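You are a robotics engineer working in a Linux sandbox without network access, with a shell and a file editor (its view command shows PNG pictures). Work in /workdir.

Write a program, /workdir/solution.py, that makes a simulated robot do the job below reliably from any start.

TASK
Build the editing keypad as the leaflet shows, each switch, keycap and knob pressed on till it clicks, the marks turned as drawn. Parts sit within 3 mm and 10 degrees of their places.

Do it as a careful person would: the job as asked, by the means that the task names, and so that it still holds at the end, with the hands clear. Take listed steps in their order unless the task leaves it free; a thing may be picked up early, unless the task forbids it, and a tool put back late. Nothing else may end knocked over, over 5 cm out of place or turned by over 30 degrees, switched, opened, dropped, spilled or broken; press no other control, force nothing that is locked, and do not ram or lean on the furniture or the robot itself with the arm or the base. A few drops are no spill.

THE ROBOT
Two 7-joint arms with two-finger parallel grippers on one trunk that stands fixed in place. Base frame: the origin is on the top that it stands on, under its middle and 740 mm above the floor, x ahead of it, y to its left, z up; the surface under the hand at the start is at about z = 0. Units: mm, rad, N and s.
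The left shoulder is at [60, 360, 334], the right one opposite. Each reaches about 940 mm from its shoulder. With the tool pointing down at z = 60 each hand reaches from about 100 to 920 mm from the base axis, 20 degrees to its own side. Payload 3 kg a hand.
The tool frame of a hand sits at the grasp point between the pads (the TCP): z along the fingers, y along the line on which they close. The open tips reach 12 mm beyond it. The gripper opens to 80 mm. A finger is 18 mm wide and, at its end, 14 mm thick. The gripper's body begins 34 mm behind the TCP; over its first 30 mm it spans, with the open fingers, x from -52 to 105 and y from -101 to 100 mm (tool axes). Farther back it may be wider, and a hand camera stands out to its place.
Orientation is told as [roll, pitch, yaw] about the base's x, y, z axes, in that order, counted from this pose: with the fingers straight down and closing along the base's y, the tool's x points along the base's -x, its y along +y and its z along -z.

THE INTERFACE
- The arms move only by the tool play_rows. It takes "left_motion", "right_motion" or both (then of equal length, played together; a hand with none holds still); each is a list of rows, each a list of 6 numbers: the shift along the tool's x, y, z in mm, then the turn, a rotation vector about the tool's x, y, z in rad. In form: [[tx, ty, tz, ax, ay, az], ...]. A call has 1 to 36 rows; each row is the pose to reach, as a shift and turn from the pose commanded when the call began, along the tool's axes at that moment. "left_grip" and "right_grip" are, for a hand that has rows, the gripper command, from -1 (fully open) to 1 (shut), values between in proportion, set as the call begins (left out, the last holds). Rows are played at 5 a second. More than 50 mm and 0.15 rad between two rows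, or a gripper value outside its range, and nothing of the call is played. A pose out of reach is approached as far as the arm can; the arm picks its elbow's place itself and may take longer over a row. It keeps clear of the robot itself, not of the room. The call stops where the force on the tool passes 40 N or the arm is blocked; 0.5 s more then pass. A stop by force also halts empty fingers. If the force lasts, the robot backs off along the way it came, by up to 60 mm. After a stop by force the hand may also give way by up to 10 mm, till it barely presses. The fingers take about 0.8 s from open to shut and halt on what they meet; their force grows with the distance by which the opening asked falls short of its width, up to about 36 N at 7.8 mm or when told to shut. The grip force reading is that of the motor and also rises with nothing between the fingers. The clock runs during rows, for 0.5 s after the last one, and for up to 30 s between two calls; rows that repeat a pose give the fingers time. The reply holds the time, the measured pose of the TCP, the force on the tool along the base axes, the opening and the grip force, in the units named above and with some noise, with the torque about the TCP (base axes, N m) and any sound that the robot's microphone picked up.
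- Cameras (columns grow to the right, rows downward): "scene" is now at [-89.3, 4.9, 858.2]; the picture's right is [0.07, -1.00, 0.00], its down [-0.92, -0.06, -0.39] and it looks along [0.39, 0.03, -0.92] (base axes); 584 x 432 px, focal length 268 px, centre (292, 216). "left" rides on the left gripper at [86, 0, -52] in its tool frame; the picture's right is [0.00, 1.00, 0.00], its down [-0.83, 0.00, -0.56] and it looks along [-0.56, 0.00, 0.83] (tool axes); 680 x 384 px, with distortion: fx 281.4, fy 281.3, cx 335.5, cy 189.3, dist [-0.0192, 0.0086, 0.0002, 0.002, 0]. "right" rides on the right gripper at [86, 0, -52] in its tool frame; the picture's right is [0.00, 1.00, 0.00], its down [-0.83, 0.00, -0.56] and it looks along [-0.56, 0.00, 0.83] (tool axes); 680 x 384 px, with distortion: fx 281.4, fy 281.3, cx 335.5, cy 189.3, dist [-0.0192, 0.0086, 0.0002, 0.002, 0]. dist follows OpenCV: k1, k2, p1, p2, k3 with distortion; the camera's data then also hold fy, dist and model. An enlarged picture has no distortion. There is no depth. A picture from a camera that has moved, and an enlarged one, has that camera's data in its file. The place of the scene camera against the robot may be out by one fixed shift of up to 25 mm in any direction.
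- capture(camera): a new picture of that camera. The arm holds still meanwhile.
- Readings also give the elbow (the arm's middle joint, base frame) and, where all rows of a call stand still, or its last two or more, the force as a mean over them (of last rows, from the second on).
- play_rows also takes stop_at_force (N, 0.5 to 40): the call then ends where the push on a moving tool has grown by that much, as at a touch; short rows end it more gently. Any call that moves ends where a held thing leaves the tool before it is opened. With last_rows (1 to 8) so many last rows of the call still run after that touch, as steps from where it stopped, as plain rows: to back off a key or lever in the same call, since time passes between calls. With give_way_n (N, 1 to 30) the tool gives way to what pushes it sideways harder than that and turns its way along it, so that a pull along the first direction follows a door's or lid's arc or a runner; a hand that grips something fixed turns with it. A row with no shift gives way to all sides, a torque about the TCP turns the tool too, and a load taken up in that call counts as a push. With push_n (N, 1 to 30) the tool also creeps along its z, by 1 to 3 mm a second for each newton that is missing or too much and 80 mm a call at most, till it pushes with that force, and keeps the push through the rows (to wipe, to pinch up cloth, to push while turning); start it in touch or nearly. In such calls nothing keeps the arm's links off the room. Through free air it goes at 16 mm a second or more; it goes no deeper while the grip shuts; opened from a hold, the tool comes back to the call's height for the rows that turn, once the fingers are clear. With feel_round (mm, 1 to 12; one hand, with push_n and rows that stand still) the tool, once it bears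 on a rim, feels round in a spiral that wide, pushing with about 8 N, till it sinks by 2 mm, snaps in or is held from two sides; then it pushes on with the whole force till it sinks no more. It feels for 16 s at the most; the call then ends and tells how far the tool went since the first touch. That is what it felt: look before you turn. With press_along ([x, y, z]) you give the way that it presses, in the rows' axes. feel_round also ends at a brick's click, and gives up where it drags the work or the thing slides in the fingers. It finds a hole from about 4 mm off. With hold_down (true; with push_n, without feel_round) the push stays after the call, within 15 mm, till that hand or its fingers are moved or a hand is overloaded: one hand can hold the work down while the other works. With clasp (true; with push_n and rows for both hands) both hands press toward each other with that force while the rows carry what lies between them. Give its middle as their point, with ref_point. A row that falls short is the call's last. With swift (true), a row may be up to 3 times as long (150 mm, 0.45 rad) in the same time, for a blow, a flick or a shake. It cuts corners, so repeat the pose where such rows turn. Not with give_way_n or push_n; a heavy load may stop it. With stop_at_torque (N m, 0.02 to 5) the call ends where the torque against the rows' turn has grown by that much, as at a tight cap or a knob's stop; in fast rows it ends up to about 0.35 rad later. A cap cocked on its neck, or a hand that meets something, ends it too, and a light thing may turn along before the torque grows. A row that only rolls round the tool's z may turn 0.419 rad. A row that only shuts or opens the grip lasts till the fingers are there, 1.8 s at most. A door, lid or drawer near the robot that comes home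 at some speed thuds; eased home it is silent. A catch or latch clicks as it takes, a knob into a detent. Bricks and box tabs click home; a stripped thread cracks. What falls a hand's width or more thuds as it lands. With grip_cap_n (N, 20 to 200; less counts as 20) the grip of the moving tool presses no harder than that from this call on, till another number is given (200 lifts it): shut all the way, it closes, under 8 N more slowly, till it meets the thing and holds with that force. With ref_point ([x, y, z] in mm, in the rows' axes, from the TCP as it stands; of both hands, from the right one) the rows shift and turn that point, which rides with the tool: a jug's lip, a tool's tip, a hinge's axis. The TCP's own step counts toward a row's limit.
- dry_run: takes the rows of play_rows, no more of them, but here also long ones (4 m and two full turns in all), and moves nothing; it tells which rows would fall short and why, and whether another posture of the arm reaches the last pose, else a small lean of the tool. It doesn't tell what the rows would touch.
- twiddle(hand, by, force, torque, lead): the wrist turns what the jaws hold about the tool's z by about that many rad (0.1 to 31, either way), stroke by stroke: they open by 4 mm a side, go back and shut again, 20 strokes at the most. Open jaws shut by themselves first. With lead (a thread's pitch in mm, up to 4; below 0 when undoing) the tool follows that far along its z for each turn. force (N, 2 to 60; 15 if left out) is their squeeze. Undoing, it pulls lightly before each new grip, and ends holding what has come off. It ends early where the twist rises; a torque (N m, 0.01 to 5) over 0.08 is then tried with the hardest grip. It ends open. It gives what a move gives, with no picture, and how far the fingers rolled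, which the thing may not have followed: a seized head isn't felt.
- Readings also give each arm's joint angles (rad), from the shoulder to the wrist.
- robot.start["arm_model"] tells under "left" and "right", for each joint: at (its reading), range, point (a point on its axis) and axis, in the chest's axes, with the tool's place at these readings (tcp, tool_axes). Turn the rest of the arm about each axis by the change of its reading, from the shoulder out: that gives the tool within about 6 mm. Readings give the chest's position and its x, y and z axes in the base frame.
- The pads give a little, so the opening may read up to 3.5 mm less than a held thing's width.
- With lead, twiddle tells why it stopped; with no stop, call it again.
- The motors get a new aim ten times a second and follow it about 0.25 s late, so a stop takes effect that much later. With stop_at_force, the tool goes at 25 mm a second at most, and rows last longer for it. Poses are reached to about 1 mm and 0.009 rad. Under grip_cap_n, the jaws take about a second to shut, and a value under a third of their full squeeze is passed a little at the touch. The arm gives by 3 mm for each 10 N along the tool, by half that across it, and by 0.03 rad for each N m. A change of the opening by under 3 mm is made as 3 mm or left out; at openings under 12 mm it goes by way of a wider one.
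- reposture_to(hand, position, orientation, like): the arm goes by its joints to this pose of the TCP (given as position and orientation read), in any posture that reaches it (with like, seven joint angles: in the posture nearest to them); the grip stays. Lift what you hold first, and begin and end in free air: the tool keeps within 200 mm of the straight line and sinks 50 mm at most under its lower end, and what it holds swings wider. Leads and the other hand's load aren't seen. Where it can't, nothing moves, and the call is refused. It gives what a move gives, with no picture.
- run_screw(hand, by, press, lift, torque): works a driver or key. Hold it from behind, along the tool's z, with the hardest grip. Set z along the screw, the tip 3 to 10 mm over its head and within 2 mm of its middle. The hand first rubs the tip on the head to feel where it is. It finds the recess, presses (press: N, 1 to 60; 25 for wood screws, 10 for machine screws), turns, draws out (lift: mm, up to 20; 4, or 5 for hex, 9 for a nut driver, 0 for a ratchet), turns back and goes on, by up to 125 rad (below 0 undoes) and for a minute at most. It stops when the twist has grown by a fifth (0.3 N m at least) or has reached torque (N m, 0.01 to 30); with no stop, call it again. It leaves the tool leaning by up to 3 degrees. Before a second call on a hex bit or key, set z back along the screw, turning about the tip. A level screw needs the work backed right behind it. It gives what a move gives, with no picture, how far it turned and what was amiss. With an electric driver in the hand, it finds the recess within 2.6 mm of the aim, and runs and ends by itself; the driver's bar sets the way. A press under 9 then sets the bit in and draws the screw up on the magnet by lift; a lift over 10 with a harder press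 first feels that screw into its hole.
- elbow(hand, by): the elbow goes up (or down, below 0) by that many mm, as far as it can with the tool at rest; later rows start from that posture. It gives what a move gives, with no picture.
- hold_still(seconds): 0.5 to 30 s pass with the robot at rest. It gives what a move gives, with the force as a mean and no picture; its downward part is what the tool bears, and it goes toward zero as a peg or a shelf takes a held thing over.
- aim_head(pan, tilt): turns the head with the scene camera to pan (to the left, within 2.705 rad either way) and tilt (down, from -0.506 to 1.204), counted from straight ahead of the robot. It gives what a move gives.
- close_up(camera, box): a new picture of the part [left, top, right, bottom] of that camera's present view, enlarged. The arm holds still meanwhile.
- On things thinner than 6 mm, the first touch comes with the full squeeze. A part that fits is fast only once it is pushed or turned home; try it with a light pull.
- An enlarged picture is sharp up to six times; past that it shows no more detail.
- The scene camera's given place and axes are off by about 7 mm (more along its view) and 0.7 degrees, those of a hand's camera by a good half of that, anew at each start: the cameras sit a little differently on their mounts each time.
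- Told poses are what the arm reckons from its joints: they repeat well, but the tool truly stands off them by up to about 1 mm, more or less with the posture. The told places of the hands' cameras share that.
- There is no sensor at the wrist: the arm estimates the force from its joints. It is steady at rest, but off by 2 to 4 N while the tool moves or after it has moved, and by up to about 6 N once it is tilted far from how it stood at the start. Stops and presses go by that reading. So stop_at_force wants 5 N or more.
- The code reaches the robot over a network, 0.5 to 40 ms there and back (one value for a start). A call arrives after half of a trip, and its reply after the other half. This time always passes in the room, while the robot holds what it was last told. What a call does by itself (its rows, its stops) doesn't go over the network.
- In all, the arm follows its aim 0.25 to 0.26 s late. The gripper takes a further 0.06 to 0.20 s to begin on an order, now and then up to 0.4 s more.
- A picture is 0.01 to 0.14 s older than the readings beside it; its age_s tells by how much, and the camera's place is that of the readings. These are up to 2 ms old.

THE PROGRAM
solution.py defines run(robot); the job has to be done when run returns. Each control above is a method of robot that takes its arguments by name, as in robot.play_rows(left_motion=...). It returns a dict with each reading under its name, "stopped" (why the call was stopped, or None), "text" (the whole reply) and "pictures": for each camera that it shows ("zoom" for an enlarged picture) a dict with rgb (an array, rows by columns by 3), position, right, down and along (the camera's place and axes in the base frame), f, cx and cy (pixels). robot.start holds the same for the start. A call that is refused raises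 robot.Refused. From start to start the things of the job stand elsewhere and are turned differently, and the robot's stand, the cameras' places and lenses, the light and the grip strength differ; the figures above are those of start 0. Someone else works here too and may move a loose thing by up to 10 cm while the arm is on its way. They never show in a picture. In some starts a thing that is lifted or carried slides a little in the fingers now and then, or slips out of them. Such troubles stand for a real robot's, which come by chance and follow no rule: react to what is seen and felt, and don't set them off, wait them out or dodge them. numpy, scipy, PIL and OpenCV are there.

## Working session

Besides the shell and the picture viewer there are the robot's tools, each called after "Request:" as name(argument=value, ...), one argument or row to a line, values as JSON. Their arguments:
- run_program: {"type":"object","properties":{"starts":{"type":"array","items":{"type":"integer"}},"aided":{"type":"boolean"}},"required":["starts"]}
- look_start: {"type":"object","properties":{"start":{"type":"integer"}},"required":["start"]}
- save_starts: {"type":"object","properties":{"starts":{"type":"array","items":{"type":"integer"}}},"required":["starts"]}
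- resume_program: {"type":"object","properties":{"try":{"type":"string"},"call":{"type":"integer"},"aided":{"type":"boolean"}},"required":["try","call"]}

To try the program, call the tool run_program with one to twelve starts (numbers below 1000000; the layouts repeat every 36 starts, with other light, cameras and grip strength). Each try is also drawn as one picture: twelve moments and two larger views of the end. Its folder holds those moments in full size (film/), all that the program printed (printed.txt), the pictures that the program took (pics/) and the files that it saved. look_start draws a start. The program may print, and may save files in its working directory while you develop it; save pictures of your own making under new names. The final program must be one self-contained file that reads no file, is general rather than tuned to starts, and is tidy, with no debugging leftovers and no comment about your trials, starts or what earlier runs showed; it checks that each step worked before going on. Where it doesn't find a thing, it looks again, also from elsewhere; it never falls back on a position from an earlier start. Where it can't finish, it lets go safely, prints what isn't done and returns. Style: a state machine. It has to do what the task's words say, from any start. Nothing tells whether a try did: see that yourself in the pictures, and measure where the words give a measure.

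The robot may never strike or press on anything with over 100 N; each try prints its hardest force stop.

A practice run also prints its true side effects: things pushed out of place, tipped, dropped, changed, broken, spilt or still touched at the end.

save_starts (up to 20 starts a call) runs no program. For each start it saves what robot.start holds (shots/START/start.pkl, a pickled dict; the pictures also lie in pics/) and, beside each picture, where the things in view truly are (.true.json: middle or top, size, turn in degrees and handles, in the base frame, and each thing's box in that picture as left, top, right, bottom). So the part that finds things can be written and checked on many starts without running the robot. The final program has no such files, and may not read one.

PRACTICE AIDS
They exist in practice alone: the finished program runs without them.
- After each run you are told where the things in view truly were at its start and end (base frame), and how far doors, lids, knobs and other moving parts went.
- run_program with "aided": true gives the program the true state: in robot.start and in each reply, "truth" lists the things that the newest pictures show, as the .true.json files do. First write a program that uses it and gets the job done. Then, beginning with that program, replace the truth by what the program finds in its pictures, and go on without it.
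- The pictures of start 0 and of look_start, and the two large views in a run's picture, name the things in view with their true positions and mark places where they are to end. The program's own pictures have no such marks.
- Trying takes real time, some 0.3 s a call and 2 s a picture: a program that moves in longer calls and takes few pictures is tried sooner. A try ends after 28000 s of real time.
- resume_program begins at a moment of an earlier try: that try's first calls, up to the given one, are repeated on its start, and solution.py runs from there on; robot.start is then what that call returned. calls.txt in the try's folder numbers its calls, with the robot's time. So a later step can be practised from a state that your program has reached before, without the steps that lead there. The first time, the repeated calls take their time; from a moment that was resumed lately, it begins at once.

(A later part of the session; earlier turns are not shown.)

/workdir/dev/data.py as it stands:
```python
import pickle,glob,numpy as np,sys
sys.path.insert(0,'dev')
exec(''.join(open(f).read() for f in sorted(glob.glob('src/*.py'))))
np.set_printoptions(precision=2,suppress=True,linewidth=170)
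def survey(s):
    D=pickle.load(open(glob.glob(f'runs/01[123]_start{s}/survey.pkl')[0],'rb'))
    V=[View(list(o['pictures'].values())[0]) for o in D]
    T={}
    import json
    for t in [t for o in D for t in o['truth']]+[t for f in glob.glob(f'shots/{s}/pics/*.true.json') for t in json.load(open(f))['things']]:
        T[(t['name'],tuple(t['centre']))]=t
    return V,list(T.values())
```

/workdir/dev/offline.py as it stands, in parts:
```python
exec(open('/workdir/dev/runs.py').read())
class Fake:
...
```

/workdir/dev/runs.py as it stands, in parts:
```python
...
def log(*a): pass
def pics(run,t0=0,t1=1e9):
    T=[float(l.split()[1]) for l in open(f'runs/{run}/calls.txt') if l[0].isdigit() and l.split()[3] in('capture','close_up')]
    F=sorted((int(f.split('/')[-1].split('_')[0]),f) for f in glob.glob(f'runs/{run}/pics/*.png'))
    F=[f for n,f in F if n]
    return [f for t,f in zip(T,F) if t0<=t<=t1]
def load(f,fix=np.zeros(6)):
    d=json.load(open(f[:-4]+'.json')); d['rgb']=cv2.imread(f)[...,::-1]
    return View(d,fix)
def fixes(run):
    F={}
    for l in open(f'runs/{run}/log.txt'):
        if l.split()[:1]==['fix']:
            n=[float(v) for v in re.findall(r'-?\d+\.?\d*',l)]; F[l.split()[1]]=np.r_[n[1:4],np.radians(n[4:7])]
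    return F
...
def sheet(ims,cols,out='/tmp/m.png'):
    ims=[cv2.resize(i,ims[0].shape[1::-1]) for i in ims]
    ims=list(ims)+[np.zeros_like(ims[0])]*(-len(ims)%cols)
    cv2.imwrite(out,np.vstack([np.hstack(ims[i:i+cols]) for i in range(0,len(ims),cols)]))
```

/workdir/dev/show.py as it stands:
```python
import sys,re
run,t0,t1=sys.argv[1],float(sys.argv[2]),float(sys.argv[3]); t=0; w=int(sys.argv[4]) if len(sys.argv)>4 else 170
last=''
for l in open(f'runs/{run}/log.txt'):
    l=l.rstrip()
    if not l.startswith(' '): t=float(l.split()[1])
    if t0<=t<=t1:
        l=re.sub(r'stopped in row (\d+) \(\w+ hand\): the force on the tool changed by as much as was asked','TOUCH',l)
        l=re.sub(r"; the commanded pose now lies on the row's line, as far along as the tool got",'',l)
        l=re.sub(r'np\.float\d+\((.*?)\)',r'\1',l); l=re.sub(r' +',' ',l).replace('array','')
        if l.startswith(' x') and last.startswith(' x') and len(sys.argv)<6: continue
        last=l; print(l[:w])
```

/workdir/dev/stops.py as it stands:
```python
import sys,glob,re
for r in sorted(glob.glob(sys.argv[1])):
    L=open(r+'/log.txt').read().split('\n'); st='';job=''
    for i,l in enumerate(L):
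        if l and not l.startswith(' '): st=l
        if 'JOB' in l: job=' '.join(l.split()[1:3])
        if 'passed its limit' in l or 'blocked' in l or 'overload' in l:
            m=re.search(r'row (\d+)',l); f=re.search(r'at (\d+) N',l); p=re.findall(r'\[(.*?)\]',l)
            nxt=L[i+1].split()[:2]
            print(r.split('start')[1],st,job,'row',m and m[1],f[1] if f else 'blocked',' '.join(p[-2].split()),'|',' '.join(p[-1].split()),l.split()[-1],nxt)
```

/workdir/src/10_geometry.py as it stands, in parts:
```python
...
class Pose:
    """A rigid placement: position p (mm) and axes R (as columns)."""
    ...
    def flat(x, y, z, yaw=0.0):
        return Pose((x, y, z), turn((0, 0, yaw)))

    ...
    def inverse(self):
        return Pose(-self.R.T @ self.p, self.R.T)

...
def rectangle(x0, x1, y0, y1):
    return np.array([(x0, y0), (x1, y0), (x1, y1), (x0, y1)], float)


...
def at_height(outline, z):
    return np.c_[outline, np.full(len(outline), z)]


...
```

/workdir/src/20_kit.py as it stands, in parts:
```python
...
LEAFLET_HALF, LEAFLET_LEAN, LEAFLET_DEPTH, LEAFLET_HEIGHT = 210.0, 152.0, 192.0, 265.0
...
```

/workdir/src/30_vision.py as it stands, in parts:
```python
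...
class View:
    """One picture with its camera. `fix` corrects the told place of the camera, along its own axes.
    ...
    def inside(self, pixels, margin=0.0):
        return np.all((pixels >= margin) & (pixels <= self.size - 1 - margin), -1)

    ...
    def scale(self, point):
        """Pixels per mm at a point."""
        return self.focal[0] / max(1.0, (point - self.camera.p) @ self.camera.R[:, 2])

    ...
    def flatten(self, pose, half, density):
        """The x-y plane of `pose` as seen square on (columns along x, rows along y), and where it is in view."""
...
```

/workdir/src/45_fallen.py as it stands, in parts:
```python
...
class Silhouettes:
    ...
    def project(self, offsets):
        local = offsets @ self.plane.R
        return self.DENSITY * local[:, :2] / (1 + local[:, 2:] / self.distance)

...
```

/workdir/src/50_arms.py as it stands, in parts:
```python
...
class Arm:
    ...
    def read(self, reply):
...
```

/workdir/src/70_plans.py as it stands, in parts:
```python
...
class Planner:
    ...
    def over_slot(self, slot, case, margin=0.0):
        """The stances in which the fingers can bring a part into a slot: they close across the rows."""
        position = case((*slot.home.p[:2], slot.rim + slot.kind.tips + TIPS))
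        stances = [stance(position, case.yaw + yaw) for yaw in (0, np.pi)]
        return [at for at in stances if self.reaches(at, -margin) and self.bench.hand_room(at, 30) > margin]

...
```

Request:
run_program(
  starts=[32,33,34,35,56,57,58,61,64,65,66,67],
)

```text
start 32: the program ran to its end; ended at 731 s after 757 calls; force stops 0; side effects: none; picture: runs/045_start32/film.png
truly, at the start (base frame, mm): keypad case middle [357.0, 19.0, 19.0], turned 163.0 degrees; white keycap middle [143.0, 32.0, 5.0], turned 31.0 degrees; key switch middle [435.0, -145.0, 8.0], turned 111.0 degrees; red keycap middle [380.0, -233.0, 5.0], turned -62.0 degrees; blue keycap middle [160.0, -10.0, 5.0], turned 25.0 degrees; pink keycap middle [435.0, -86.0, 5.0], turned -115.0 degrees; orange keycap middle [398.0, -298.0, 5.0], turned 46.0 degrees; knurled knob middle [260.0, 323.0, 9.0], turned 31.0 degrees; knurled knob middle [252.0, -179.0, 9.0], turned -105.0 degrees; leaflet middle [596.0, -47.0, 133.0], turned -87.0 degrees
truly, at the end (base frame, mm): keypad case middle [352.0, 17.0, 19.0], turned 163.0 degrees; white keycap middle [415.0, -24.0, 36.0], turned 163.0 degrees; green keycap middle [391.0, -17.0, 36.0], turned 163.0 degrees; yellow keycap middle [367.0, -9.0, 36.0], turned 163.0 degrees; purple keycap middle [320.0, 6.0, 36.0], turned 163.0 degrees; red keycap middle [428.0, 18.0, 36.0], turned -17.0 degrees; blue keycap middle [404.0, 25.0, 36.0], turned -17.0 degrees; key switch middle [320.0, 6.0, 27.0], turned -17.0 degrees; key switch middle [356.0, 40.0, 27.0], turned 73.0 degrees; orange keycap middle [356.0, 40.0, 36.0], turned 73.0 degrees; knurled knob middle [295.0, 59.0, 35.0], turned -2.0 degrees; knurled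 knob middle [282.0, 17.0, 35.0], turned -109.0 degrees
The keypad is built.

start 33: the program ran to its end; ended at 1023 s after 1009 calls; force stops 2, the hardest at 40 N; side effects: none; picture: runs/045_start33/film.png
truly, at the start (base frame, mm): keypad case middle [283.0, -126.0, 19.0], turned -92.0 degrees; white keycap middle [198.0, -255.0, 5.0], turned 131.0 degrees; green keycap middle [393.0, -13.0, 5.0], turned 3.0 degrees; yellow keycap middle [470.0, -227.0, 5.0], turned 170.0 degrees; black keycap middle [119.0, -228.0, 5.0], turned 25.0 degrees; purple keycap middle [187.0, -141.0, 5.0], turned -41.0 degrees; blue keycap middle [185.0, -94.0, 5.0], turned 131.0 degrees; key switch middle [390.0, 117.0, 8.0], turned 100.0 degrees; orange keycap middle [445.0, -149.0, 5.0], turned 174.0 degrees; knurled knob middle [39.0, 142.0, 9.0], turned -116.0 degrees; knurled knob middle [284.0, -337.0, 9.0], turned -10.0 degrees; leaflet middle [602.0, -81.0, 133.0], turned -91.0 degrees
truly, at the end (base frame, mm): keypad case middle [281.0, -121.0, 19.0], turned -92.0 degrees; key switch middle [302.0, -150.0, 27.0], turned 178.0 degrees; white keycap middle [304.0, -50.0, 36.0], turned -92.0 degrees; yellow keycap middle [303.0, -100.0, 36.0], turned 88.0 degrees; black keycap middle [302.0, -125.0, 36.0], turned -91.0 degrees; key switch middle [302.0, -125.0, 27.0], turned 89.0 degrees; purple keycap middle [302.0, -150.0, 36.0], turned -92.0 degrees; key switch middle [303.0, -100.0, 27.0], turned -2.0 degrees; pink keycap middle [259.0, -99.0, 36.0], turned 89.0 degrees; orange keycap middle [258.0, -124.0, 36.0], turned -92.0 degrees; knurled knob middle [256.0, -188.0, 35.0], turned 154.0 degrees; knurled knob middle [300.0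, -189.0, 35.0], turned -11.0 degrees
The keypad is built.

start 34: the program ran to its end; ended at 847 s after 820 calls; force stops 0; side effects: none; picture: runs/045_start34/film.png
truly, at the start (base frame, mm): keypad case middle [288.0, 63.0, 19.0], turned -92.0 degrees; white keycap middle [219.0, -258.0, 5.0], turned 106.0 degrees; green keycap middle [395.0, -204.0, 5.0], turned 58.0 degrees; yellow keycap middle [185.0, -121.0, 5.0], turned -150.0 degrees; key switch middle [459.0, 388.0, 8.0], turned -3.0 degrees; black keycap middle [398.0, -263.0, 5.0], turned 174.0 degrees; key switch middle [464.0, 103.0, 8.0], turned 106.0 degrees; red keycap middle [430.0, -93.0, 5.0], turned -39.0 degrees; blue keycap middle [134.0, -165.0, 5.0], turned 110.0 degrees; knurled knob middle [425.0, 118.0, 9.0], turned 4.0 degrees; knurled knob middle [359.0, -130.0, 9.0], turned -18.0 degrees; leaflet middle [597.0, 100.0, 133.0], turned -93.0 degrees
truly, at the end (base frame, mm): keypad case middle [300.0, 60.0, 19.0], turned -91.0 degrees; key switch middle [322.0, 107.0, 27.0], turned 178.0 degrees; white keycap middle [323.0, 132.0, 36.0], turned -91.0 degrees; key switch middle [277.0, 58.0, 27.0], turned -91.0 degrees; green keycap middle [322.0, 107.0, 36.0], turned -92.0 degrees; yellow keycap middle [322.0, 82.0, 36.0], turned -92.0 degrees; key switch middle [278.0, 108.0, 27.0], turned -92.0 degrees; black keycap middle [321.0, 57.0, 36.0], turned 178.0 degrees; key switch middle [320.0, 32.0, 27.0], turned 178.0 degrees; key switch middle [279.0, 133.0, 27.0], turned 179.0 degrees; red keycap middle [279.0, 133.0, 36.0], turned 178.0 degrees; key switch middle [323.0, 132.0, 27.0], turned 89.0 degrees; blue keycap middle [278.0, 108.0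, 36.0], turned 88.0 degrees; key switch middle [322.0, 82.0, 27.0], turned 89.0 degrees; pink keycap middle [278.0, 83.0, 36.0], turned 88.0 degrees; orange keycap middle [277.0, 58.0, 36.0], turned -91.0 degrees
The keypad is built.

start 35: the program ran to its end; ended at 826 s after 829 calls; force stops 2, the hardest at 40 N; side effects: none; picture: runs/045_start35/film.png
truly, at the start (base frame, mm): keypad case middle [280.0, -10.0, 19.0], turned -88.0 degrees; white keycap middle [382.0, -84.0, 5.0], turned 101.0 degrees; key switch middle [418.0, 172.0, 8.0], turned -14.0 degrees; yellow keycap middle [221.0, -269.0, 5.0], turned -137.0 degrees; black keycap middle [149.0, -36.0, 5.0], turned -103.0 degrees; key switch middle [463.0, -42.0, 8.0], turned -96.0 degrees; purple keycap middle [424.0, 33.0, 5.0], turned 119.0 degrees; red keycap middle [426.0, -166.0, 5.0], turned 45.0 degrees; key switch middle [375.0, 2.0, 8.0], turned -84.0 degrees; blue keycap middle [468.0, -145.0, 5.0], turned 160.0 degrees; pink keycap middle [152.0, 69.0, 5.0], turned 11.0 degrees; knurled knob middle [399.0, 107.0, 9.0], turned 2.0 degrees; knurled knob middle [390.0, -40.0, 9.0], turned 98.0 degrees; leaflet middle [600.0, 16.0, 133.0], turned -89.0 degrees
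truly, at the end (base frame, mm): keypad case middle [275.0, -20.0, 19.0], turned -88.0 degrees; white keycap middle [294.0, 53.0, 36.0], turned -88.0 degrees; key switch middle [295.0, 3.0, 27.0], turned -88.0 degrees; green keycap middle [294.0, 28.0, 36.0], turned -88.0 degrees; yellow keycap middle [295.0, 3.0, 36.0], turned 92.0 degrees; black keycap middle [296.0, -22.0, 36.0], turned -88.0 degrees; key switch middle [296.0, -22.0, 27.0], turned -178.0 degrees; purple keycap middle [297.0, -47.0, 36.0], turned -88.0 degrees; red keycap middle [250.0, 51.0, 36.0], turned 2.0 degrees; key switch middle [294.0, 53.0, 27.0], turned -88.0 degrees; blue keycap middle [251.0, 26.0, 36.0], turned -88.0 degrees; key switch middle [294.0, 28.0, 27.0], turned -88.0 degrees; orange keycap middle [252.0, -24.0, 36.0], turned 92.0 degrees; knurled knob middle [254.0, -88.0, 35.0], turned 5.0 degrees; knurled knob middle [298.0, -86.0, 35.0], turned 97.0 degrees
The keypad is built.

start 56: the program ran to its end; ended at 1028 s after 936 calls; force stops 0; side effects: none; picture: runs/045_start56/film.png
truly, at the start (base frame, mm): keypad case middle [298.0, 164.0, 19.0], turned -98.0 degrees; key switch middle [471.0, 203.0, 8.0], turned -138.0 degrees; white keycap middle [133.0, -5.0, 5.0], turned -93.0 degrees; green keycap middle [381.0, -35.0, 5.0], turned -134.0 degrees; yellow keycap middle [101.0, -73.0, 5.0], turned 32.0 degrees; black keycap middle [250.0, 6.0, 5.0], turned -110.0 degrees; key switch middle [425.0, 175.0, 8.0], turned 138.0 degrees; purple keycap middle [335.0, -71.0, 5.0], turned -84.0 degrees; red keycap middle [317.0, -204.0, 5.0], turned -34.0 degrees; blue keycap middle [203.0, 181.0, 5.0], turned -96.0 degrees; pink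 keycap middle [365.0, 32.0, 5.0], turned -71.0 degrees; orange keycap middle [212.0, -103.0, 5.0], turned -148.0 degrees; knurled knob middle [172.0, 117.0, 9.0], turned 150.0 degrees; knurled knob middle [500.0, -83.0, 9.0], turned -55.0 degrees; leaflet middle [601.0, 181.0, 133.0], turned -89.0 degrees
truly, at the end (base frame, mm): keypad case middle [303.0, 157.0, 19.0], turned -98.0 degrees; white keycap middle [335.0, 225.0, 36.0], turned -99.0 degrees; key switch middle [284.0, 182.0, 27.0], turned 81.0 degrees; green keycap middle [331.0, 200.0, 36.0], turned -98.0 degrees; key switch middle [320.0, 126.0, 27.0], turned -9.0 degrees; yellow keycap middle [327.0, 175.0, 36.0], turned -99.0 degrees; key switch middle [288.0, 207.0, 27.0], turned 82.0 degrees; black keycap middle [324.0, 151.0, 36.0], turned -98.0 degrees; key switch middle [327.0, 175.0, 27.0], turned 172.0 degrees; purple keycap middle [320.0, 126.0, 36.0], turned -99.0 degrees; key switch middle [331.0, 200.0, 27.0], turned -8.0 degrees; red keycap middle [291.0, 231.0, 36.0], turned -9.0 degrees; key switch middle [335.0, 225.0, 27.0], turned -98.0 degrees; blue keycap middle [288.0, 207.0, 36.0], turned -98.0 degrees; key switch middle [324.0, 151.0, 27.0], turned 172.0 degrees; pink keycap middle [284.0, 182.0, 36.0], turned -99.0 degrees
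The keypad is built.

start 57: the program ran to its end; ended at 1231 s after 1131 calls; force stops 1, the hardest at 40 N; side effects: none; picture: runs/045_start57/film.png
truly, at the start (base frame, mm): keypad case middle [167.0, 152.0, 19.0], turned -15.0 degrees; white keycap middle [409.0, -238.0, 5.0], turned -11.0 degrees; green keycap middle [405.0, -91.0, 5.0], turned 22.0 degrees; key switch middle [399.0, 9.0, 8.0], turned 115.0 degrees; key switch middle [455.0, 127.0, 8.0], turned -14.0 degrees; black keycap middle [179.0, -283.0, 5.0], turned -11.0 degrees; red keycap middle [497.0, -163.0, 5.0], turned 61.0 degrees; orange keycap middle [445.0, -59.0, 5.0], turned 87.0 degrees; knurled knob middle [303.0, -28.0, 9.0], turned -66.0 degrees; knurled knob middle [160.0, -86.0, 9.0], turned -113.0 degrees; leaflet middle [589.0, 90.0, 133.0], turned -90.0 degrees
truly, at the end (base frame, mm): keypad case middle [192.0, 132.0, 19.0], turned 13.0 degrees; white keycap middle [117.0, 137.0, 36.0], turned 13.0 degrees; key switch middle [214.0, 159.0, 27.0], turned -77.0 degrees; green keycap middle [141.0, 142.0, 36.0], turned 13.0 degrees; key switch middle [166.0, 148.0, 27.0], turned 103.0 degrees; yellow keycap middle [166.0, 148.0, 36.0], turned 13.0 degrees; black keycap middle [190.0, 153.0, 36.0], turned 103.0 degrees; key switch middle [117.0, 137.0, 27.0], turned 13.0 degrees; purple keycap middle [214.0, 159.0, 36.0], turned 13.0 degrees; key switch middle [127.0, 94.0, 27.0], turned -167.0 degrees; red keycap middle [127.0, 94.0, 36.0], turned 103.0 degrees; key switch middle [141.0, 142.0, 27.0], turned 13.0 degrees; blue keycap middle [151.0, 99.0, 36.0], turned -77.0 degrees; key switch middle [190.0, 153.0, 27.0], turned 13.0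 degrees; pink keycap middle [175.0, 105.0, 36.0], turned -167.0 degrees; key switch middle [175.0, 105.0, 27.0], turned 103.0 degrees
The keypad is built.

start 58: the program ran to its end; ended at 1267 s after 1113 calls; force stops 0; side effects: none; picture: runs/045_start58/film.png
truly, at the start (base frame, mm): keypad case middle [185.0, 104.0, 19.0], turned -135.0 degrees; green keycap middle [368.0, -220.0, 5.0], turned -162.0 degrees; knurled knob middle [215.0, 318.0, 9.0], turned -172.0 degrees; knurled knob middle [376.0, -99.0, 9.0], turned -3.0 degrees; leaflet middle [597.0, 73.0, 133.0], turned -92.0 degrees
truly, at the end (base frame, mm): keypad case middle [201.0, 117.0, 19.0], turned -136.0 degrees; key switch middle [195.0, 82.0, 27.0], turned 135.0 degrees; key switch middle [218.0, 166.0, 27.0], turned 44.0 degrees; green keycap middle [249.0, 134.0, 36.0], turned -136.0 degrees; key switch middle [267.0, 152.0, 27.0], turned 134.0 degrees; yellow keycap middle [231.0, 117.0, 36.0], turned -136.0 degrees; key switch middle [182.0, 131.0, 27.0], turned 44.0 degrees; black keycap middle [213.0, 99.0, 36.0], turned -136.0 degrees; key switch middle [213.0, 99.0, 27.0], turned 134.0 degrees; purple keycap middle [195.0, 82.0, 36.0], turned -136.0 degrees; key switch middle [231.0, 117.0, 27.0], turned -46.0 degrees; red keycap middle [236.0, 183.0, 36.0], turned 134.0 degrees; key switch middle [249.0, 134.0, 27.0], turned 44.0 degrees; blue keycap middle [218.0, 166.0, 36.0], turned -136.0 degrees; key switch middle [200.0, 148.0, 27.0], turned 135.0 degrees; pink keycap middle [200.0, 148.0, 36.0], turned 45.0 degrees
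The keypad is built.

start 61: the program ran to its end; ended at 873 s after 854 calls; force stops 0; side effects: none; picture: runs/045_start61/film.png
truly, at the start (base frame, mm): keypad case middle [292.0, -100.0, 19.0], turned -89.0 degrees; white keycap middle [367.0, -406.0, 5.0], turned -48.0 degrees; green keycap middle [466.0, -139.0, 5.0], turned 86.0 degrees; key switch middle [464.0, 90.0, 8.0], turned 83.0 degrees; key switch middle [382.0, -84.0, 8.0], turned -160.0 degrees; purple keycap middle [319.0, -353.0, 5.0], turned -104.0 degrees; red keycap middle [283.0, -280.0, 5.0], turned -178.0 degrees; key switch middle [378.0, -128.0, 8.0], turned -82.0 degrees; orange keycap middle [353.0, -299.0, 5.0], turned 146.0 degrees; knurled knob middle [450.0, 246.0, 9.0], turned -73.0 degrees; knurled knob middle [408.0, -362.0, 9.0], turned -104.0 degrees; leaflet middle [603.0, -122.0, 133.0], turned -89.0 degrees
truly, at the end (base frame, mm): keypad case middle [293.0, -97.0, 19.0], turned -89.0 degrees; key switch middle [315.0, -125.0, 27.0], turned -179.0 degrees; yellow keycap middle [314.0, -75.0, 36.0], turned 91.0 degrees; black keycap middle [314.0, -100.0, 36.0], turned 90.0 degrees; key switch middle [314.0, -75.0, 27.0], turned -89.0 degrees; purple keycap middle [315.0, -125.0, 36.0], turned -90.0 degrees; key switch middle [314.0, -100.0, 27.0], turned 1.0 degrees; pink keycap middle [270.0, -76.0, 36.0], turned 90.0 degrees; orange keycap middle [270.0, -101.0, 36.0], turned -179.0 degrees; knurled knob middle [271.0, -165.0, 35.0], turned -86.0 degrees; knurled knob middle [315.0, -164.0, 35.0], turned -103.0 degrees
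The keypad is built.

start 64: the program ran to its end; ended at 951 s after 893 calls; force stops 2, the hardest at 40 N; side effects: none; picture: runs/045_start64/film.png
truly, at the start (base frame, mm): keypad case middle [261.0, -47.0, 19.0], turned 94.0 degrees; white keycap middle [467.0, -83.0, 5.0], turned -179.0 degrees; green keycap middle [297.0, -301.0, 5.0], turned 76.0 degrees; yellow keycap middle [445.0, -11.0, 5.0], turned -46.0 degrees; key switch middle [423.0, 142.0, 8.0], turned 38.0 degrees; purple keycap middle [384.0, -234.0, 5.0], turned -42.0 degrees; red keycap middle [529.0, -243.0, 5.0], turned 105.0 degrees; pink keycap middle [361.0, -101.0, 5.0], turned -39.0 degrees; key switch middle [449.0, 289.0, 8.0], turned 55.0 degrees; orange keycap middle [337.0, -184.0, 5.0], turned 15.0 degrees; knurled knob middle [218.0, 293.0, 9.0], turned -80.0 degrees; knurled knob middle [311.0, -244.0, 9.0], turned -90.0 degrees; leaflet middle [591.0, 4.0, 133.0], turned -90.0 degrees
truly, at the end (base frame, mm): keypad case middle [256.0, -40.0, 19.0], turned 94.0 degrees; white keycap middle [240.0, -113.0, 36.0], turned 94.0 degrees; green keycap middle [238.0, -88.0, 36.0], turned 94.0 degrees; black keycap middle [234.0, -39.0, 36.0], turned -85.0 degrees; key switch middle [232.0, -14.0, 27.0], turned 94.0 degrees; purple keycap middle [232.0, -14.0, 36.0], turned 94.0 degrees; red keycap middle [284.0, -110.0, 36.0], turned -86.0 degrees; blue keycap middle [282.0, -85.0, 36.0], turned -86.0 degrees; pink keycap middle [280.0, -60.0, 36.0], turned -86.0 degrees; knurled knob middle [273.0, 29.0, 35.0], turned 50.0 degrees; knurled knob middle [229.0, 25.0, 35.0], turned -99.0 degrees
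The keypad is built.

start 65: the program ran to its end; ended at 822 s after 816 calls; force stops 0; side effects: none; picture: runs/045_start65/film.png
truly, at the start (base frame, mm): keypad case middle [310.0, -50.0, 19.0], turned 90.0 degrees; white keycap middle [477.0, -268.0, 5.0], turned 120.0 degrees; yellow keycap middle [388.0, -251.0, 5.0], turned -1.0 degrees; black keycap middle [289.0, -314.0, 5.0], turned -137.0 degrees; purple keycap middle [407.0, -61.0, 5.0], turned 44.0 degrees; red keycap middle [222.0, -291.0, 5.0], turned 167.0 degrees; key switch middle [415.0, 56.0, 8.0], turned -127.0 degrees; blue keycap middle [411.0, 135.0, 5.0], turned 139.0 degrees; key switch middle [406.0, 11.0, 8.0], turned -108.0 degrees; pink keycap middle [180.0, -11.0, 5.0], turned -45.0 degrees; orange keycap middle [413.0, -195.0, 5.0], turned -120.0 degrees; knurled knob middle [69.0, 153.0, 9.0], turned -179.0 degrees; knurled knob middle [65.0, -138.0, 9.0], turned -173.0 degrees; leaflet middle [566.0, 15.0, 133.0], turned -86.0 degrees
truly, at the end (base frame, mm): keypad case middle [282.0, -128.0, 19.0], turned 88.0 degrees; white keycap middle [259.0, -199.0, 36.0], turned 88.0 degrees; key switch middle [262.0, -99.0, 27.0], turned 178.0 degrees; green keycap middle [260.0, -174.0, 36.0], turned 88.0 degrees; yellow keycap middle [260.0, -149.0, 36.0], turned -92.0 degrees; purple keycap middle [262.0, -99.0, 36.0], turned 88.0 degrees; red keycap middle [303.0, -200.0, 36.0], turned -92.0 degrees; key switch middle [305.0, -125.0, 27.0], turned 178.0 degrees; blue keycap middle [304.0, -175.0, 36.0], turned 178.0 degrees; orange keycap middle [305.0, -125.0, 36.0], turned -92.0 degrees; knurled knob middle [307.0, -61.0, 35.0], turned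 -102.0 degrees; knurled knob middle [263.0, -60.0, 35.0], turned -174.0 degrees
The keypad is built.

start 66: the program ran to its end; ended at 864 s after 845 calls; force stops 0; side effects: none; picture: runs/045_start66/film.png
truly, at the start (base frame, mm): keypad case middle [218.0, 35.0, 19.0], turned -87.0 degrees; key switch middle [335.0, 218.0, 8.0], turned 82.0 degrees; white keycap middle [359.0, -62.0, 5.0], turned 104.0 degrees; green keycap middle [264.0, -91.0, 5.0], turned 68.0 degrees; yellow keycap middle [318.0, -53.0, 5.0], turned 72.0 degrees; black keycap middle [389.0, -282.0, 5.0], turned -60.0 degrees; purple keycap middle [176.0, -265.0, 5.0], turned 130.0 degrees; key switch middle [360.0, 143.0, 8.0], turned -48.0 degrees; red keycap middle [352.0, -119.0, 5.0], turned 125.0 degrees; key switch middle [366.0, 284.0, 8.0], turned -2.0 degrees; blue keycap middle [312.0, 14.0, 5.0], turned 101.0 degrees; pink keycap middle [369.0, -185.0, 5.0], turned 0.0 degrees; key switch middle [370.0, 236.0, 8.0], turned 147.0 degrees; orange keycap middle [51.0, 101.0, 5.0], turned 33.0 degrees; knurled knob middle [183.0, 329.0, 9.0], turned -6.0 degrees; knurled knob middle [328.0, -330.0, 9.0], turned -96.0 degrees
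truly, at the end (base frame, mm): keypad case middle [221.0, 37.0, 19.0], turned -87.0 degrees; white keycap middle [238.0, 110.0, 36.0], turned -87.0 degrees; green keycap middle [239.0, 85.0, 36.0], turned -87.0 degrees; key switch middle [243.0, 10.0, 27.0], turned 93.0 degrees; yellow keycap middle [240.0, 60.0, 36.0], turned 92.0 degrees; black keycap middle [242.0, 35.0, 36.0], turned -178.0 degrees; purple keycap middle [243.0, 10.0, 36.0], turned -87.0 degrees; key switch middle [242.0, 35.0, 27.0], turned -88.0 degrees; red keycap middle [194.0, 108.0, 36.0], turned -177.0 degrees; key switch middle [240.0, 60.0, 27.0], turned 3.0 degrees; blue keycap middle [195.0, 83.0, 36.0], turned -177.0 degrees; pink keycap middle [197.0, 58.0, 36.0], turned -88.0 degrees; orange keycap middle [198.0, 33.0, 36.0], turned 3.0 degrees; knurled knob middle [201.0, -31.0, 35.0], turned 58.0 degrees; knurled knob middle [245.0, -29.0, 35.0], turned -110.0 degrees
The keypad is built.

start 67: the program ran to its end; ended at 879 s after 835 calls; force stops 0; side effects: none; picture: runs/045_start67/film.png
truly, at the start (base frame, mm): keypad case middle [313.0, 94.0, 19.0], turned 89.0 degrees; white keycap middle [220.0, 171.0, 5.0], turned 158.0 degrees; key switch middle [440.0, 142.0, 8.0], turned -178.0 degrees; green keycap middle [275.0, -175.0, 5.0], turned -84.0 degrees; yellow keycap middle [168.0, -243.0, 5.0], turned -144.0 degrees; key switch middle [459.0, 102.0, 8.0], turned 154.0 degrees; black keycap middle [443.0, 0.0, 5.0], turned -165.0 degrees; purple keycap middle [448.0, -111.0, 5.0], turned -49.0 degrees; red keycap middle [222.0, -33.0, 5.0], turned 68.0 degrees; blue keycap middle [147.0, 193.0, 5.0], turned -82.0 degrees; pink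 keycap middle [193.0, -79.0, 5.0], turned 53.0 degrees; orange keycap middle [325.0, -224.0, 5.0], turned 83.0 degrees; knurled knob middle [280.0, 225.0, 9.0], turned 96.0 degrees; knurled knob middle [118.0, -48.0, 9.0], turned 163.0 degrees; leaflet middle [594.0, 91.0, 133.0], turned -90.0 degrees
truly, at the end (base frame, mm): keypad case middle [315.0, 91.0, 19.0], turned 90.0 degrees; key switch middle [294.0, 69.0, 27.0], turned 90.0 degrees; white keycap middle [294.0, 19.0, 36.0], turned 89.0 degrees; key switch middle [294.0, 94.0, 27.0], turned 90.0 degrees; green keycap middle [294.0, 44.0, 36.0], turned 90.0 degrees; key switch middle [338.0, 94.0, 27.0], turned 180.0 degrees; yellow keycap middle [294.0, 69.0, 36.0], turned -90.0 degrees; key switch middle [338.0, 19.0, 27.0], turned -90.0 degrees; black keycap middle [294.0, 94.0, 36.0], turned 90.0 degrees; key switch middle [338.0, 44.0, 27.0], turned 180.0 degrees; purple keycap middle [294.0, 119.0, 36.0], turned 90.0 degrees; key switch middle [294.0, 119.0, 27.0], turned 0.0 degrees; red keycap middle [338.0, 19.0, 36.0], turned 90.0 degrees; key switch middle [294.0, 44.0, 27.0], turned 0.0 degrees; blue keycap middle [338.0, 44.0, 36.0], turned -90.0 degrees; key switch middle [338.0, 69.0, 27.0], turned 90.0 degrees
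The keypad is built.
```

```bash
cd /workdir; cat > /tmp/z.py <<'E'
exec(open('/workdir/dev/runs.py').read())
ims=[]
for run in sorted(glob.glob('runs/044_start*'))+[f'runs/045_start{s}' for s in (32,33,34,35)]:
    run=run[5:]
    L=open(f'runs/{run}/log.txt').read().splitlines()
    l=next(l for l in L if l.startswith('    scene')); n=[float(v) for v in re.findall(r'-?\d+\.?\d*',l)]
    fix=np.r_[n[1:4],np.radians(n[4:7])]; lf=Pose.flat(*n[7:10],np.radians(n[10]))
    slope=np.array([LEAFLET_LEAN,0,LEAFLET_HEIGHT])/np.hypot(LEAFLET_LEAN,LEAFLET_HEIGHT)
    R=np.c_[(0,-1,0),-slope,np.cross((0,-1,0),-slope)]
    P=lf@Pose(slope*78+(0,-135,0),R)
    best=None
    for f in sorted(glob.glob(f'runs/{run}/pics/*.png')):
        d=json.load(open(f[:-4]+'.json'))
        d['rgb']=np.zeros((432 if d['position'][2]>700 else 384,584 if d['position'][2]>700 else 680,3),np.uint8)
        v=View(d,fix if d['position'][2]>700 else np.zeros(6))
        pts=P(at_height(rectangle(-62,62,-45,45),0))
        if (v.camera.inverse()(pts)[:,2]>30).all() and v.inside(v.project(pts)).all():
            sc=v.scale(P.p)*abs(P.R[:,2]@(v.camera.p-P.p))/np.linalg.norm(v.camera.p-P.p)
            if best is None or sc>best[0]: best=(sc,f,fix if d['position'][2]>700 else np.zeros(6))
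    im,_=load(best[1],best[2]).flatten(P,(70,52),2.4)
    im=np.ascontiguousarray(im[...,::-1].clip(0,255).astype(np.uint8)); cv2.putText(im,run[9:],(3,16),0,0.6,(0,0,255),2); ims.append(im)
sheet(ims,4)
E
python /tmp/z.py; python dev/brief.py 'runs/045_start*' odd | cut -c1-190 | grep -v ">Non z[-0-9.]* w[0-9.]*$" | head -90; python dev/stops.py 'runs/045_*' | cut -c1-200
```

```text
== runs/045_start32
 <find_case> <survey>
236 l swit(162,95)>s6 z0.0 w14.6 <ASTRAY> h0.1,-0.4/1.0 T0.9 C1.1 C3.2 H-0.4* a0.2/0.8
689 r knob(261,321)>k2 z1.8 w21.1 h-0.1,0.3/1.0 T4.7 P12.3* a0.8/0.8 <finish> end 723.70
== runs/045_start33
 <find_case> <survey>
240 r swit(256,199)>s5 z-0.2 w14.6 h0.3,0.1/1.0 T1.0 <!!> C3.0 H-0.1* a0.7/1.0
405 l gree(393,-13)>gre z0.5 w17.3 <DROP> <search> S S E[gr z-0.0 t178 0.9]
436 x10 l gree(433,-107,-0.5)>Non z-0.2 w17.5 <search> S E[gr z-0.1 t106 0.94]
586 l oran(446,-149)>ora z1.3 w17.3 <DROP> <search> S S E[or z-0.2 t177 0.89]
615 x10 l oran(432,-198,-0.5)>Non z0.2 w17.5 <search> S E[or z0.0 t106 0.95]
820 r blac(119,-228,-0.5)>Non <!!> z-0.7 w17.5
990 l knob(340,140)>k2 z-0.5 w21.4 h-1.0,-0.9/1.0 T5.2 P14.5* a1.1/0.9 <finish> end 1016.30
== runs/045_start34
 <find_case> <survey>
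532 l red(431,-92)>red <GONE> <lose> <search> S E[re z-4.6 t69 0.07]
810 r knob(425,118)>k2 z-0.2 w20.8 h0.2,0.4/1.0 T1.6 P2.1 C2.5 P12.6* a1.5/0.9 <finish> end 839.90
== runs/045_start35
 <find_case> <survey>
106 x3 l swit(374,3)>s1 z-0.3 w14.3 h0.5,-0.3/1.0 T0.5 C0.5 <!!> C3.0 H-0.3* a0.1/0.8
164 l swit(417,173)>s3 z-0.5 w14.3 h0.1,-0.3/1.0 T0.5 C0.5 <!!> C3.0 H-0.7* a0.8/0.8
793 r knob(398,108)>k2 z-0.6 w21.1 h-0.6,0.3/1.0 T0.8 C3.9 P11.8* a1.5/0.9 <finish> end 818.20
== runs/045_start56
 <find_case> <survey> <search> S S E[sw z-6.1 t116 0.17] S S E[sw z3.5 t137 0.16]
992 r knob(442,-131)>k2 z-0.2 w21.0 h-0.3,-0.2/1.0 T1.6 P12.5* a1.0/0.7 <finish> end 1020.80
== runs/045_start57
 <find_case> <survey>
146 l case(232,134,-0.3)>Non <slide> z-0.0 w49.7
278 r case(187,150)>Non <slide> z-0.1 w49.7
564 r swit(452,127)>s7 z0.1 w14.4 <DROP> <search> S S E[sw z23.7 t1 0.86;sw z23.7 t1 0.86]
621 r swit(290,30)>s7 z0.1 w14.4 h0.4,0.1/1.0 T0.3 C0.8 <!!> C3.1 H0.0* a0.6/0.9
762 r swit(380,208)>s9 z0.2 w14.4 <ASIDE>
846 r whit(403,-236)>whi z-0.3 w16.9 <DROP> <search> S S E[wh z23.4 t1 1.0;wh z23.4 t1 1.0]
1197 r knob(157,-85)>k2 z0.1 w21.2 h-1.0,0.6/1.0 T1.6 P1.8 C4.7 P11.9* a0.8/0.8 <finish> end 1225.50
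== runs/045_start58
 <find_case> <survey>
295 l swit(156,439,0.8)>Non <ASTRAY> z7.2 w13.3 <lose> <search> S
487 l swit(353,397)>Non z0.1 w14.6 <ASTRAY>
924 l knob(219,318,-0.5)>Non z-0.1 w21.1 <search> S <survey>
1022 x4 r case(126,72)>Non <slide>
1040 r knob(82,-19,-0.5)>Non <GONE> <lose>
1079 r case(122,72)>Non <slide> z-0.4 w5.8
1102 r knob(402,264)>k2 z-0.4 w21.1 <DROP> <search> S
1148 r knob(349,180,-0.5)>Non z0.3 w21.4 <search> S E[kn z-0.2 t94 0.78;kn z-0.2 t94 0.77]
1198 x10 r knob(387,133,-0.5)>Non z-0.1 w21.1 <search> S
1240 x6 r knob(328,53)>k2 z-0.4 w21.4 h-0.1,1.5/1.0 T2.3 P14.7* a1.5/1.0 <finish> end 1261.10
== runs/045_start61
 <find_case> <survey>
116 x7 r swit(332,32)>s1 <GONE> <lose> <search> S E[sw z-4.0 t123 0.27]
828 l knob(450,246)>k2 z-0.4 w20.7 h-0.7,-0.2/1.0 T2.1 P15.5* a2.0/1.0 <finish> end 865.40
== runs/045_start64
 <find_case> <survey> <search> S S S S
176 x22 r swit(372,-14)>s1 z-0.3 w14.4 h0.9,0.2/1.0 T-0.2 C0.5 <!!> C2.9 H0.2* a0.9/0.8
847 l knob(311,-243)>k1 z0.1 w21.3 h-0.4,-0.4/1.0 T2.2 P15.2* <!!> a2.6/0.9
909 l knob(379,215)>k2 z-0.6 w21.3 h-0.1,-0.3/1.0 T1.7 P15.2* a1.0/0.9 <finish> end 943.40
== runs/045_start65
 <find_case> <find_case> <survey>
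508 l pink(182,-10)>pin z0.2 w17.4 <DROP> <search> S
776 r knob(72,154)>k2 z0.3 w21.3 h-0.0,-0.3/1.0 T0.8 C3.9 P15.7* a1.4/0.9 <finish> end 813.60
== runs/045_start66
 <find_case> <survey>
769 l knob(188,328,0.8)>Non
773 l knob(186,329,0.8)>Non z4.1 w21.1 <lose> <search> S
801 l knob(189,330,0.8)>Non z0.1 w21.1 <search> S
834 l knob(401,265)>k2 z0.3 w20.8 h-0.5,-0.5/1.0 T4.3 P12.1* a1.2/0.9 <finish> end 856.30
== runs/045_start67
 <find_case> <survey>
665 r blue(148,192)>blu z-0.2 w17.2 <ASTRAY> <ASTRAY> h-1.0,-0.4/1.0 T3.0 P4.2* a1.3/1.0
841 r knob(350,-143)>k2 z0.2 w21.1 h-0.1,-0.1/1.0 T4.7 P11.9* a1.3/0.9 <finish> end 871.40
33 press 257.20 right switch row 5 40 303.9 -153.4 36.5 | 0.7 0.2 0.2 14.60 ['circle', '2.98']
33 take 825.90 right black row 3 40 117.9 -228.1 15.4 | 1.6 0.6 0.6 30.20 ['gripped', '-0.68']
35 press 119.70 left switch row 8 40 298.9 62.6 36. | -0.8 -0.7 0.6 14.30 ['circle', '3.03']
35 press 181.50 left switch row 9 40 300.2 13.1 36. | -0.2 0.2 -0.6 14.30 ['circle', '2.96']
57 press 636.70 right switch row 5 40 152.1 101.9 36.3 | -0.2 -0.8 0.1 14.40 ['circle', '3.10']
64 press 191.20 right switch row 10 40 244.3 -120.6 36.2 | -0.4 0.1 0.7 14.40 ['circle', '2.87']
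64 press 875.80 left knob row 1 40 230.9 22.5 37.7 | 2.2 0.6 -0.2 31.20 ['check', '883.50']
```

View /tmp/m.png

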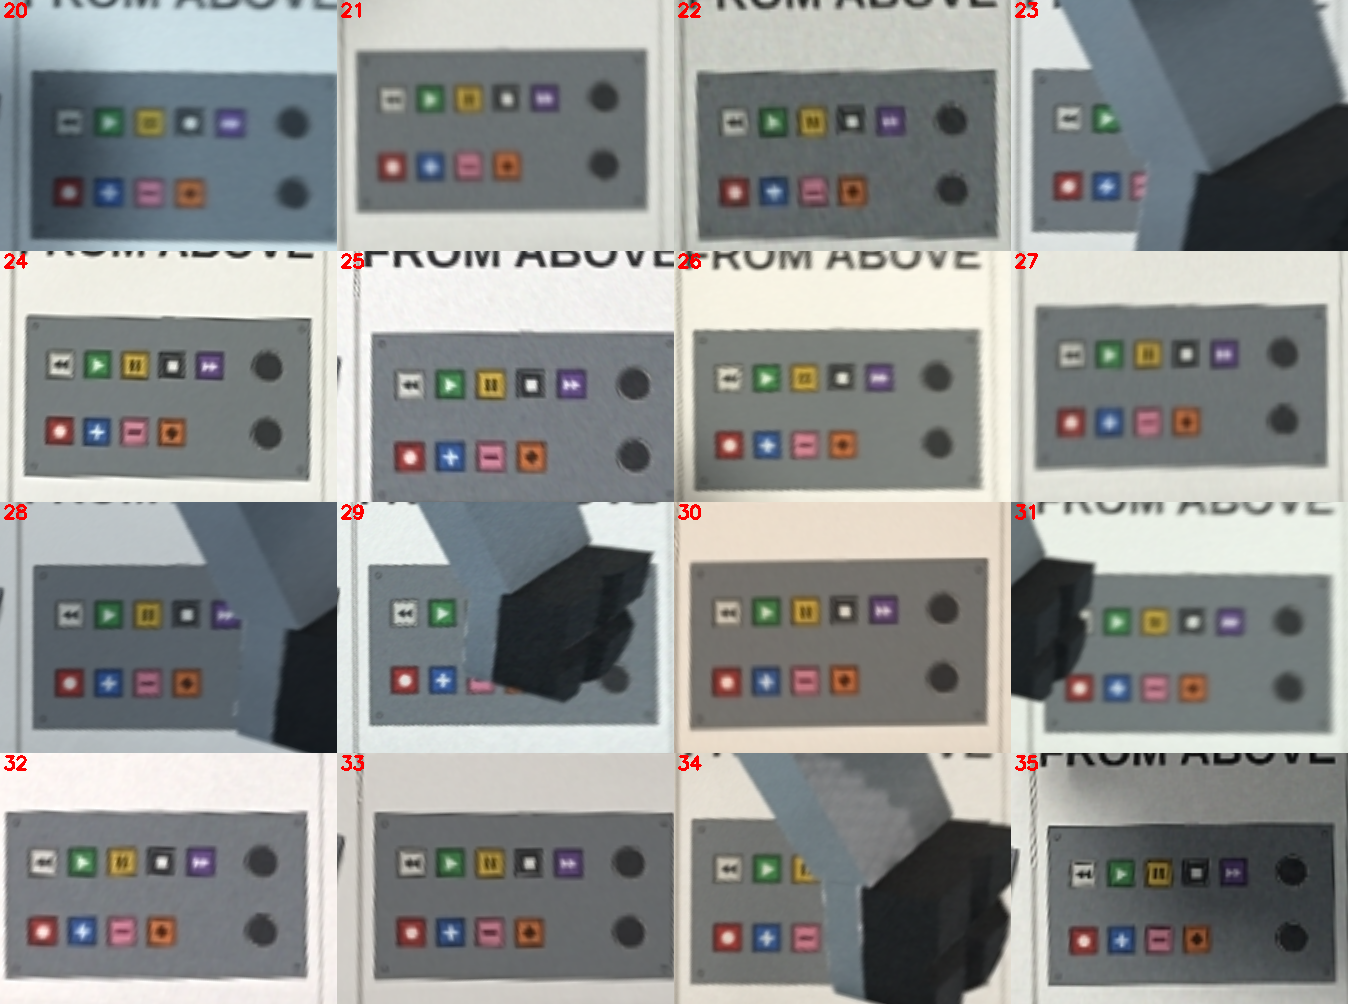

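```bash
cd /workdir; python dev/show.py 045_start58 920 1105 200 all | grep -v "^ x \|odd\|creep\|fix\|agreed" | head -70; python dev/show.py 045_start65 0 70 200 all | grep -v "^ x \|odd\|creep" | head -40
```

```text
check 924.10
 after [0.32 3.49 0.02] 0.00 0.77
choose 924.10
 JOB left knob [219.49 318.44 16.08 3.14 -0.5 ] -> None [403.52 263.44 16.08 -2.37 -0.5 ] 3
approach 935.50
 seen [-0.07 -0.28 0. ] 0.75
take 944.60
 gripped -0.08 21.10
carry 950.50
set_down 954.40
 . left 959.50 TOUCH None [404.9 265.5 15.9] [ 1. 0. -1.3] 21.10
 set down [402.26 262.91 8.81] []
choose 962.00
search 962.00
 case [185.88 103.93 0.22] -134.44 [ 0.99 -1.84 -0.19]
 suspects [(1.0, 402, 262, 8)]
choose 976.30
 stuck knob [402.37 263.42 8.9 ] 1256
survey 986.20
 case [185.45 103.87 1.43] -134.44 [-0.43 -0.06 1.21]
 parts [('knob', 81, -18), ('knob', 402, 263)] []
choose 1021.60
 JOB right case [125.94 71.95 41.5 0. 0. ] -> None [140.94 86.95 41.5 0. 0. ] 1
slide 1032.80
 case [186.04 104.13 0.41] -134.50 [ 0.59 0.26 -1.02]
choose 1040.30
 case [185.87 103.86 0.26] -134.47 [-0.18 -0.27 -0.16]
 case [185.35 104.01 0.51] -134.39 [-0.52 0.15 0.25]
 case [186.1 104.17 0.31] -134.50 [ 0.75 0.16 -0.2 ]
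 case [185.8 103.84 0.46] -134.52 [-0.3 -0.33 0.16]
 case [186.17 103.87 0.41] -134.52 [ 0.37 0.03 -0.05]
 case [185.35 104.01 0.28] -134.44 [-0.82 0.14 -0.13]
 case [185.82 104.06 -0.08] -134.34 [ 0.03 0.01 -0.08]
 case [185.46 104.12 0.17] -134.27 [-0.36 0.06 0.25]
 case [185.92 104.09 -0. ] -134.37 [ 0.46 -0.03 -0.17]
 case [185.82 104.07 0.13] -134.42 [-0.1 -0.02 0.13]
 case [185.97 103.83 0.08] -134.39 [ 0.16 -0.25 -0.05]
 case [185.44 103.78 0.01] -134.32 [-0.54 -0.05 -0.07]
 case [185.82 104.06 -0.08] -134.34 [ 0.03 0.01 -0.08]
 case [185.47 104.12 0.17] -134.27 [-0.36 0.06 0.25]
 case [185.92 104.09 -0. ] -134.37 [ 0.45 -0.03 -0.17]
 case [185.82 104.07 0.13] -134.41 [-0.1 -0.02 0.13]
 case [185.97 103.83 0.08] -134.39 [ 0.16 -0.25 -0.05]
 case [185.44 103.78 0.01] -134.32 [-0.54 -0.05 -0.07]
 JOB right knob [ 82.32 -18.6 18.58 2.88 -0.5 ] -> None [250.25 -40.24 18.58 2.37 -0.5 ] 1
approach 1065.20
 not there
lose 1078.70
choose 1078.70
 JOB right case [122.34 72.04 41.5 1.05 0. ] -> None [137.34 87.04 41.5 1.05 0. ] 1
slide 1087.20
 case [185.47 103.62 0.09] -134.39 [-0.32 -0.43 0.08]
 gripped -0.40 5.80
 case [201.62 118.08 0.22] -135.64 [ 0.01 -1.77 0.21]
choose 1101.70
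 case [201.99 117.77 0.22] -135.60 [ 0.37 -0.31 0. ]
 case [201.39 117.87 0.29] -135.56 [-0.6 0.1 0.07]
 case [201.74 118.07 -0.25] -135.61 [ 0.35 0.2 -0.54]
 case [201.82 117.74 0.12] -135.75 [ 0.08 -0.33 0.37]
 case [201.83 117.74 0.08] -135.68 [ 0.01 0. -0.03]
 case [201.69 117.62 -0.11] -135.61 [-0.14 -0.11 -0.2 ]
 case [201.91 117.71 -0.01] -135.61 [ 0.09 -0.11 0.21]
 case [201.43 117.82 0.03] -135.59 [-0.48 0.11 0.03]
 case [201.75 117.97 -0.44] -135.67 [ 0.32 0.14 -0.47]
 case [201.85 117.79 -0.05] -135.73 [ 0.11 -0.18 0.39]
 case [201.87 117.67 -0.15] -135.69 [ 0.02 -0.12 -0.09]
 case [201.63 117.64 -0.44] -135.62 [-0.24 -0.04 -0.29]
 case [201.91 117.71 -0.01] -135.61 [ 0.09 -0.11 0.21]
 case [201.43 117.83 0.03] -135.59 [-0.48 0.12 0.04]
 case [201.74 117.97 -0.44] -135.67 [ 0.32 0.14 -0.47]
clear_view 0.00
find_case 8.40
 case [310.48 -52.23 -4.78] 89.60 [-11.18 -12.23 -4.78]
 case [ 279.24 -135.01 -4.36] 88.35 [-31.24 -82.78 0.42]
 case [ 279.87 -139.06 -3.19] 88.58 [ 0.62 -4.05 1.16]
 case [ 283.02 -135.24 -5.28] 88.46 [ 3.15 3.82 -2.08]
 case [ 281.33 -133.4 -5.77] 88.32 [-1.69 1.84 -0.49]
 agreed [1.0, 0.82, 0.94, 0.96]
 fix right 4 [-0.05 2.99 -3.61] [-0.34 0.37 -0.02] [ 281.38 -135.33 0.22] 88.58 0.01 True
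 case [310.52 -49.93 0.31] 89.82 [29.14 85.4 0.09]
 case [ 281.37 -135.09 0.41] 88.57 [-29.15 -85.16 0.1 ]
 case [ 281.4 -135.52 0.2 ] 88.63 [ 0.03 -0.43 -0.21]
 case [ 281.29 -135.24 0.21] 88.69 [-0.11 0.28 0.01]
 case [ 281.4 -135.14 0.27] 88.55 [0.11 0.1 0.06]
 agreed [1.0, 0.82, 0.94, 0.96]
 fix right 4 [-0.05 2.99 -3.61] [-0.34 0.37 -0.02] [ 281.38 -135.33 0.22] 88.58 0.02 True
 case [310.52 -49.93 0.31] 89.83 [29.14 85.4 0.09]
 case [ 281.37 -135.09 0.41] 88.57 [-29.15 -85.16 0.1 ]
 case [ 281.4 -135.52 0.2 ] 88.63 [ 0.03 -0.43 -0.21]
 case [ 281.3 -135.24 0.21] 88.69 [-0.11 0.28 0.01]
 case [ 281.4 -135.14 0.27] 88.55 [0.11 0.1 0.06]
 agreed [1.0, 0.82, 0.94, 0.96]
 fix right 4 [-0.05 2.99 -3.61] [-0.34 0.37 -0.02] [ 281.38 -135.33 0.22] 88.58 0.02 True
 case [ 281.4 -135.43 -0.12] 88.54 [ 0.03 -0.1 -0.33]
find_case 52.80
 case [ 281.8 -135.48 0.14] 88.58 [-11.54 -10.48 0.14]
 agreed [0.98]
 scene -626.00 [ 6.2 10.24 -8.19] [-0.04 0.19 0.2 ] leaflet (([470.24, 8.03, 0. ]), 3.552052795112962)
survey 65.20
 case [ 282.13 -136.22 -2.76] 88.98 [ 0.33 -0.74 -2.9 ]
 case [ 281.33 -135.01 -2.82] 89.00 [-0.79 1.21 -0.06]
 case [ 281.6 -134.78 -2.81] 88.79 [0.27 0.24 0.01]
 case [ 282.45 -137.62 -2.53] 89.05 [ 0.84 -2.85 0.28]
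 case [ 280.84 -136.91 -3.12] 88.98 [-1.61 0.71 -0.6 ]
 case [ 280.17 -135.67 -2.52] 88.96 [-0.67 1.24 0.6 ]
 agreed [0.99, 0.99, 0.91, 0.97, 1.0, 0.85]
 fix left 6 [-0.09 1.01 -3.05] [-0.05 -0.21 -0.01] [ 281.05 -135.9 0.34] 88.82 0.02 True
 case [ 281.02 -135.96 0.41] 88.87 [-0.03 -0.07 0.07]
 case [ 280.9 -135.95 0.34] 88.89 [-0.11 0.01 -0.06]
 case [ 281.3 -135.87 0.26] 88.78 [ 0.39 0.08 -0.08]
```

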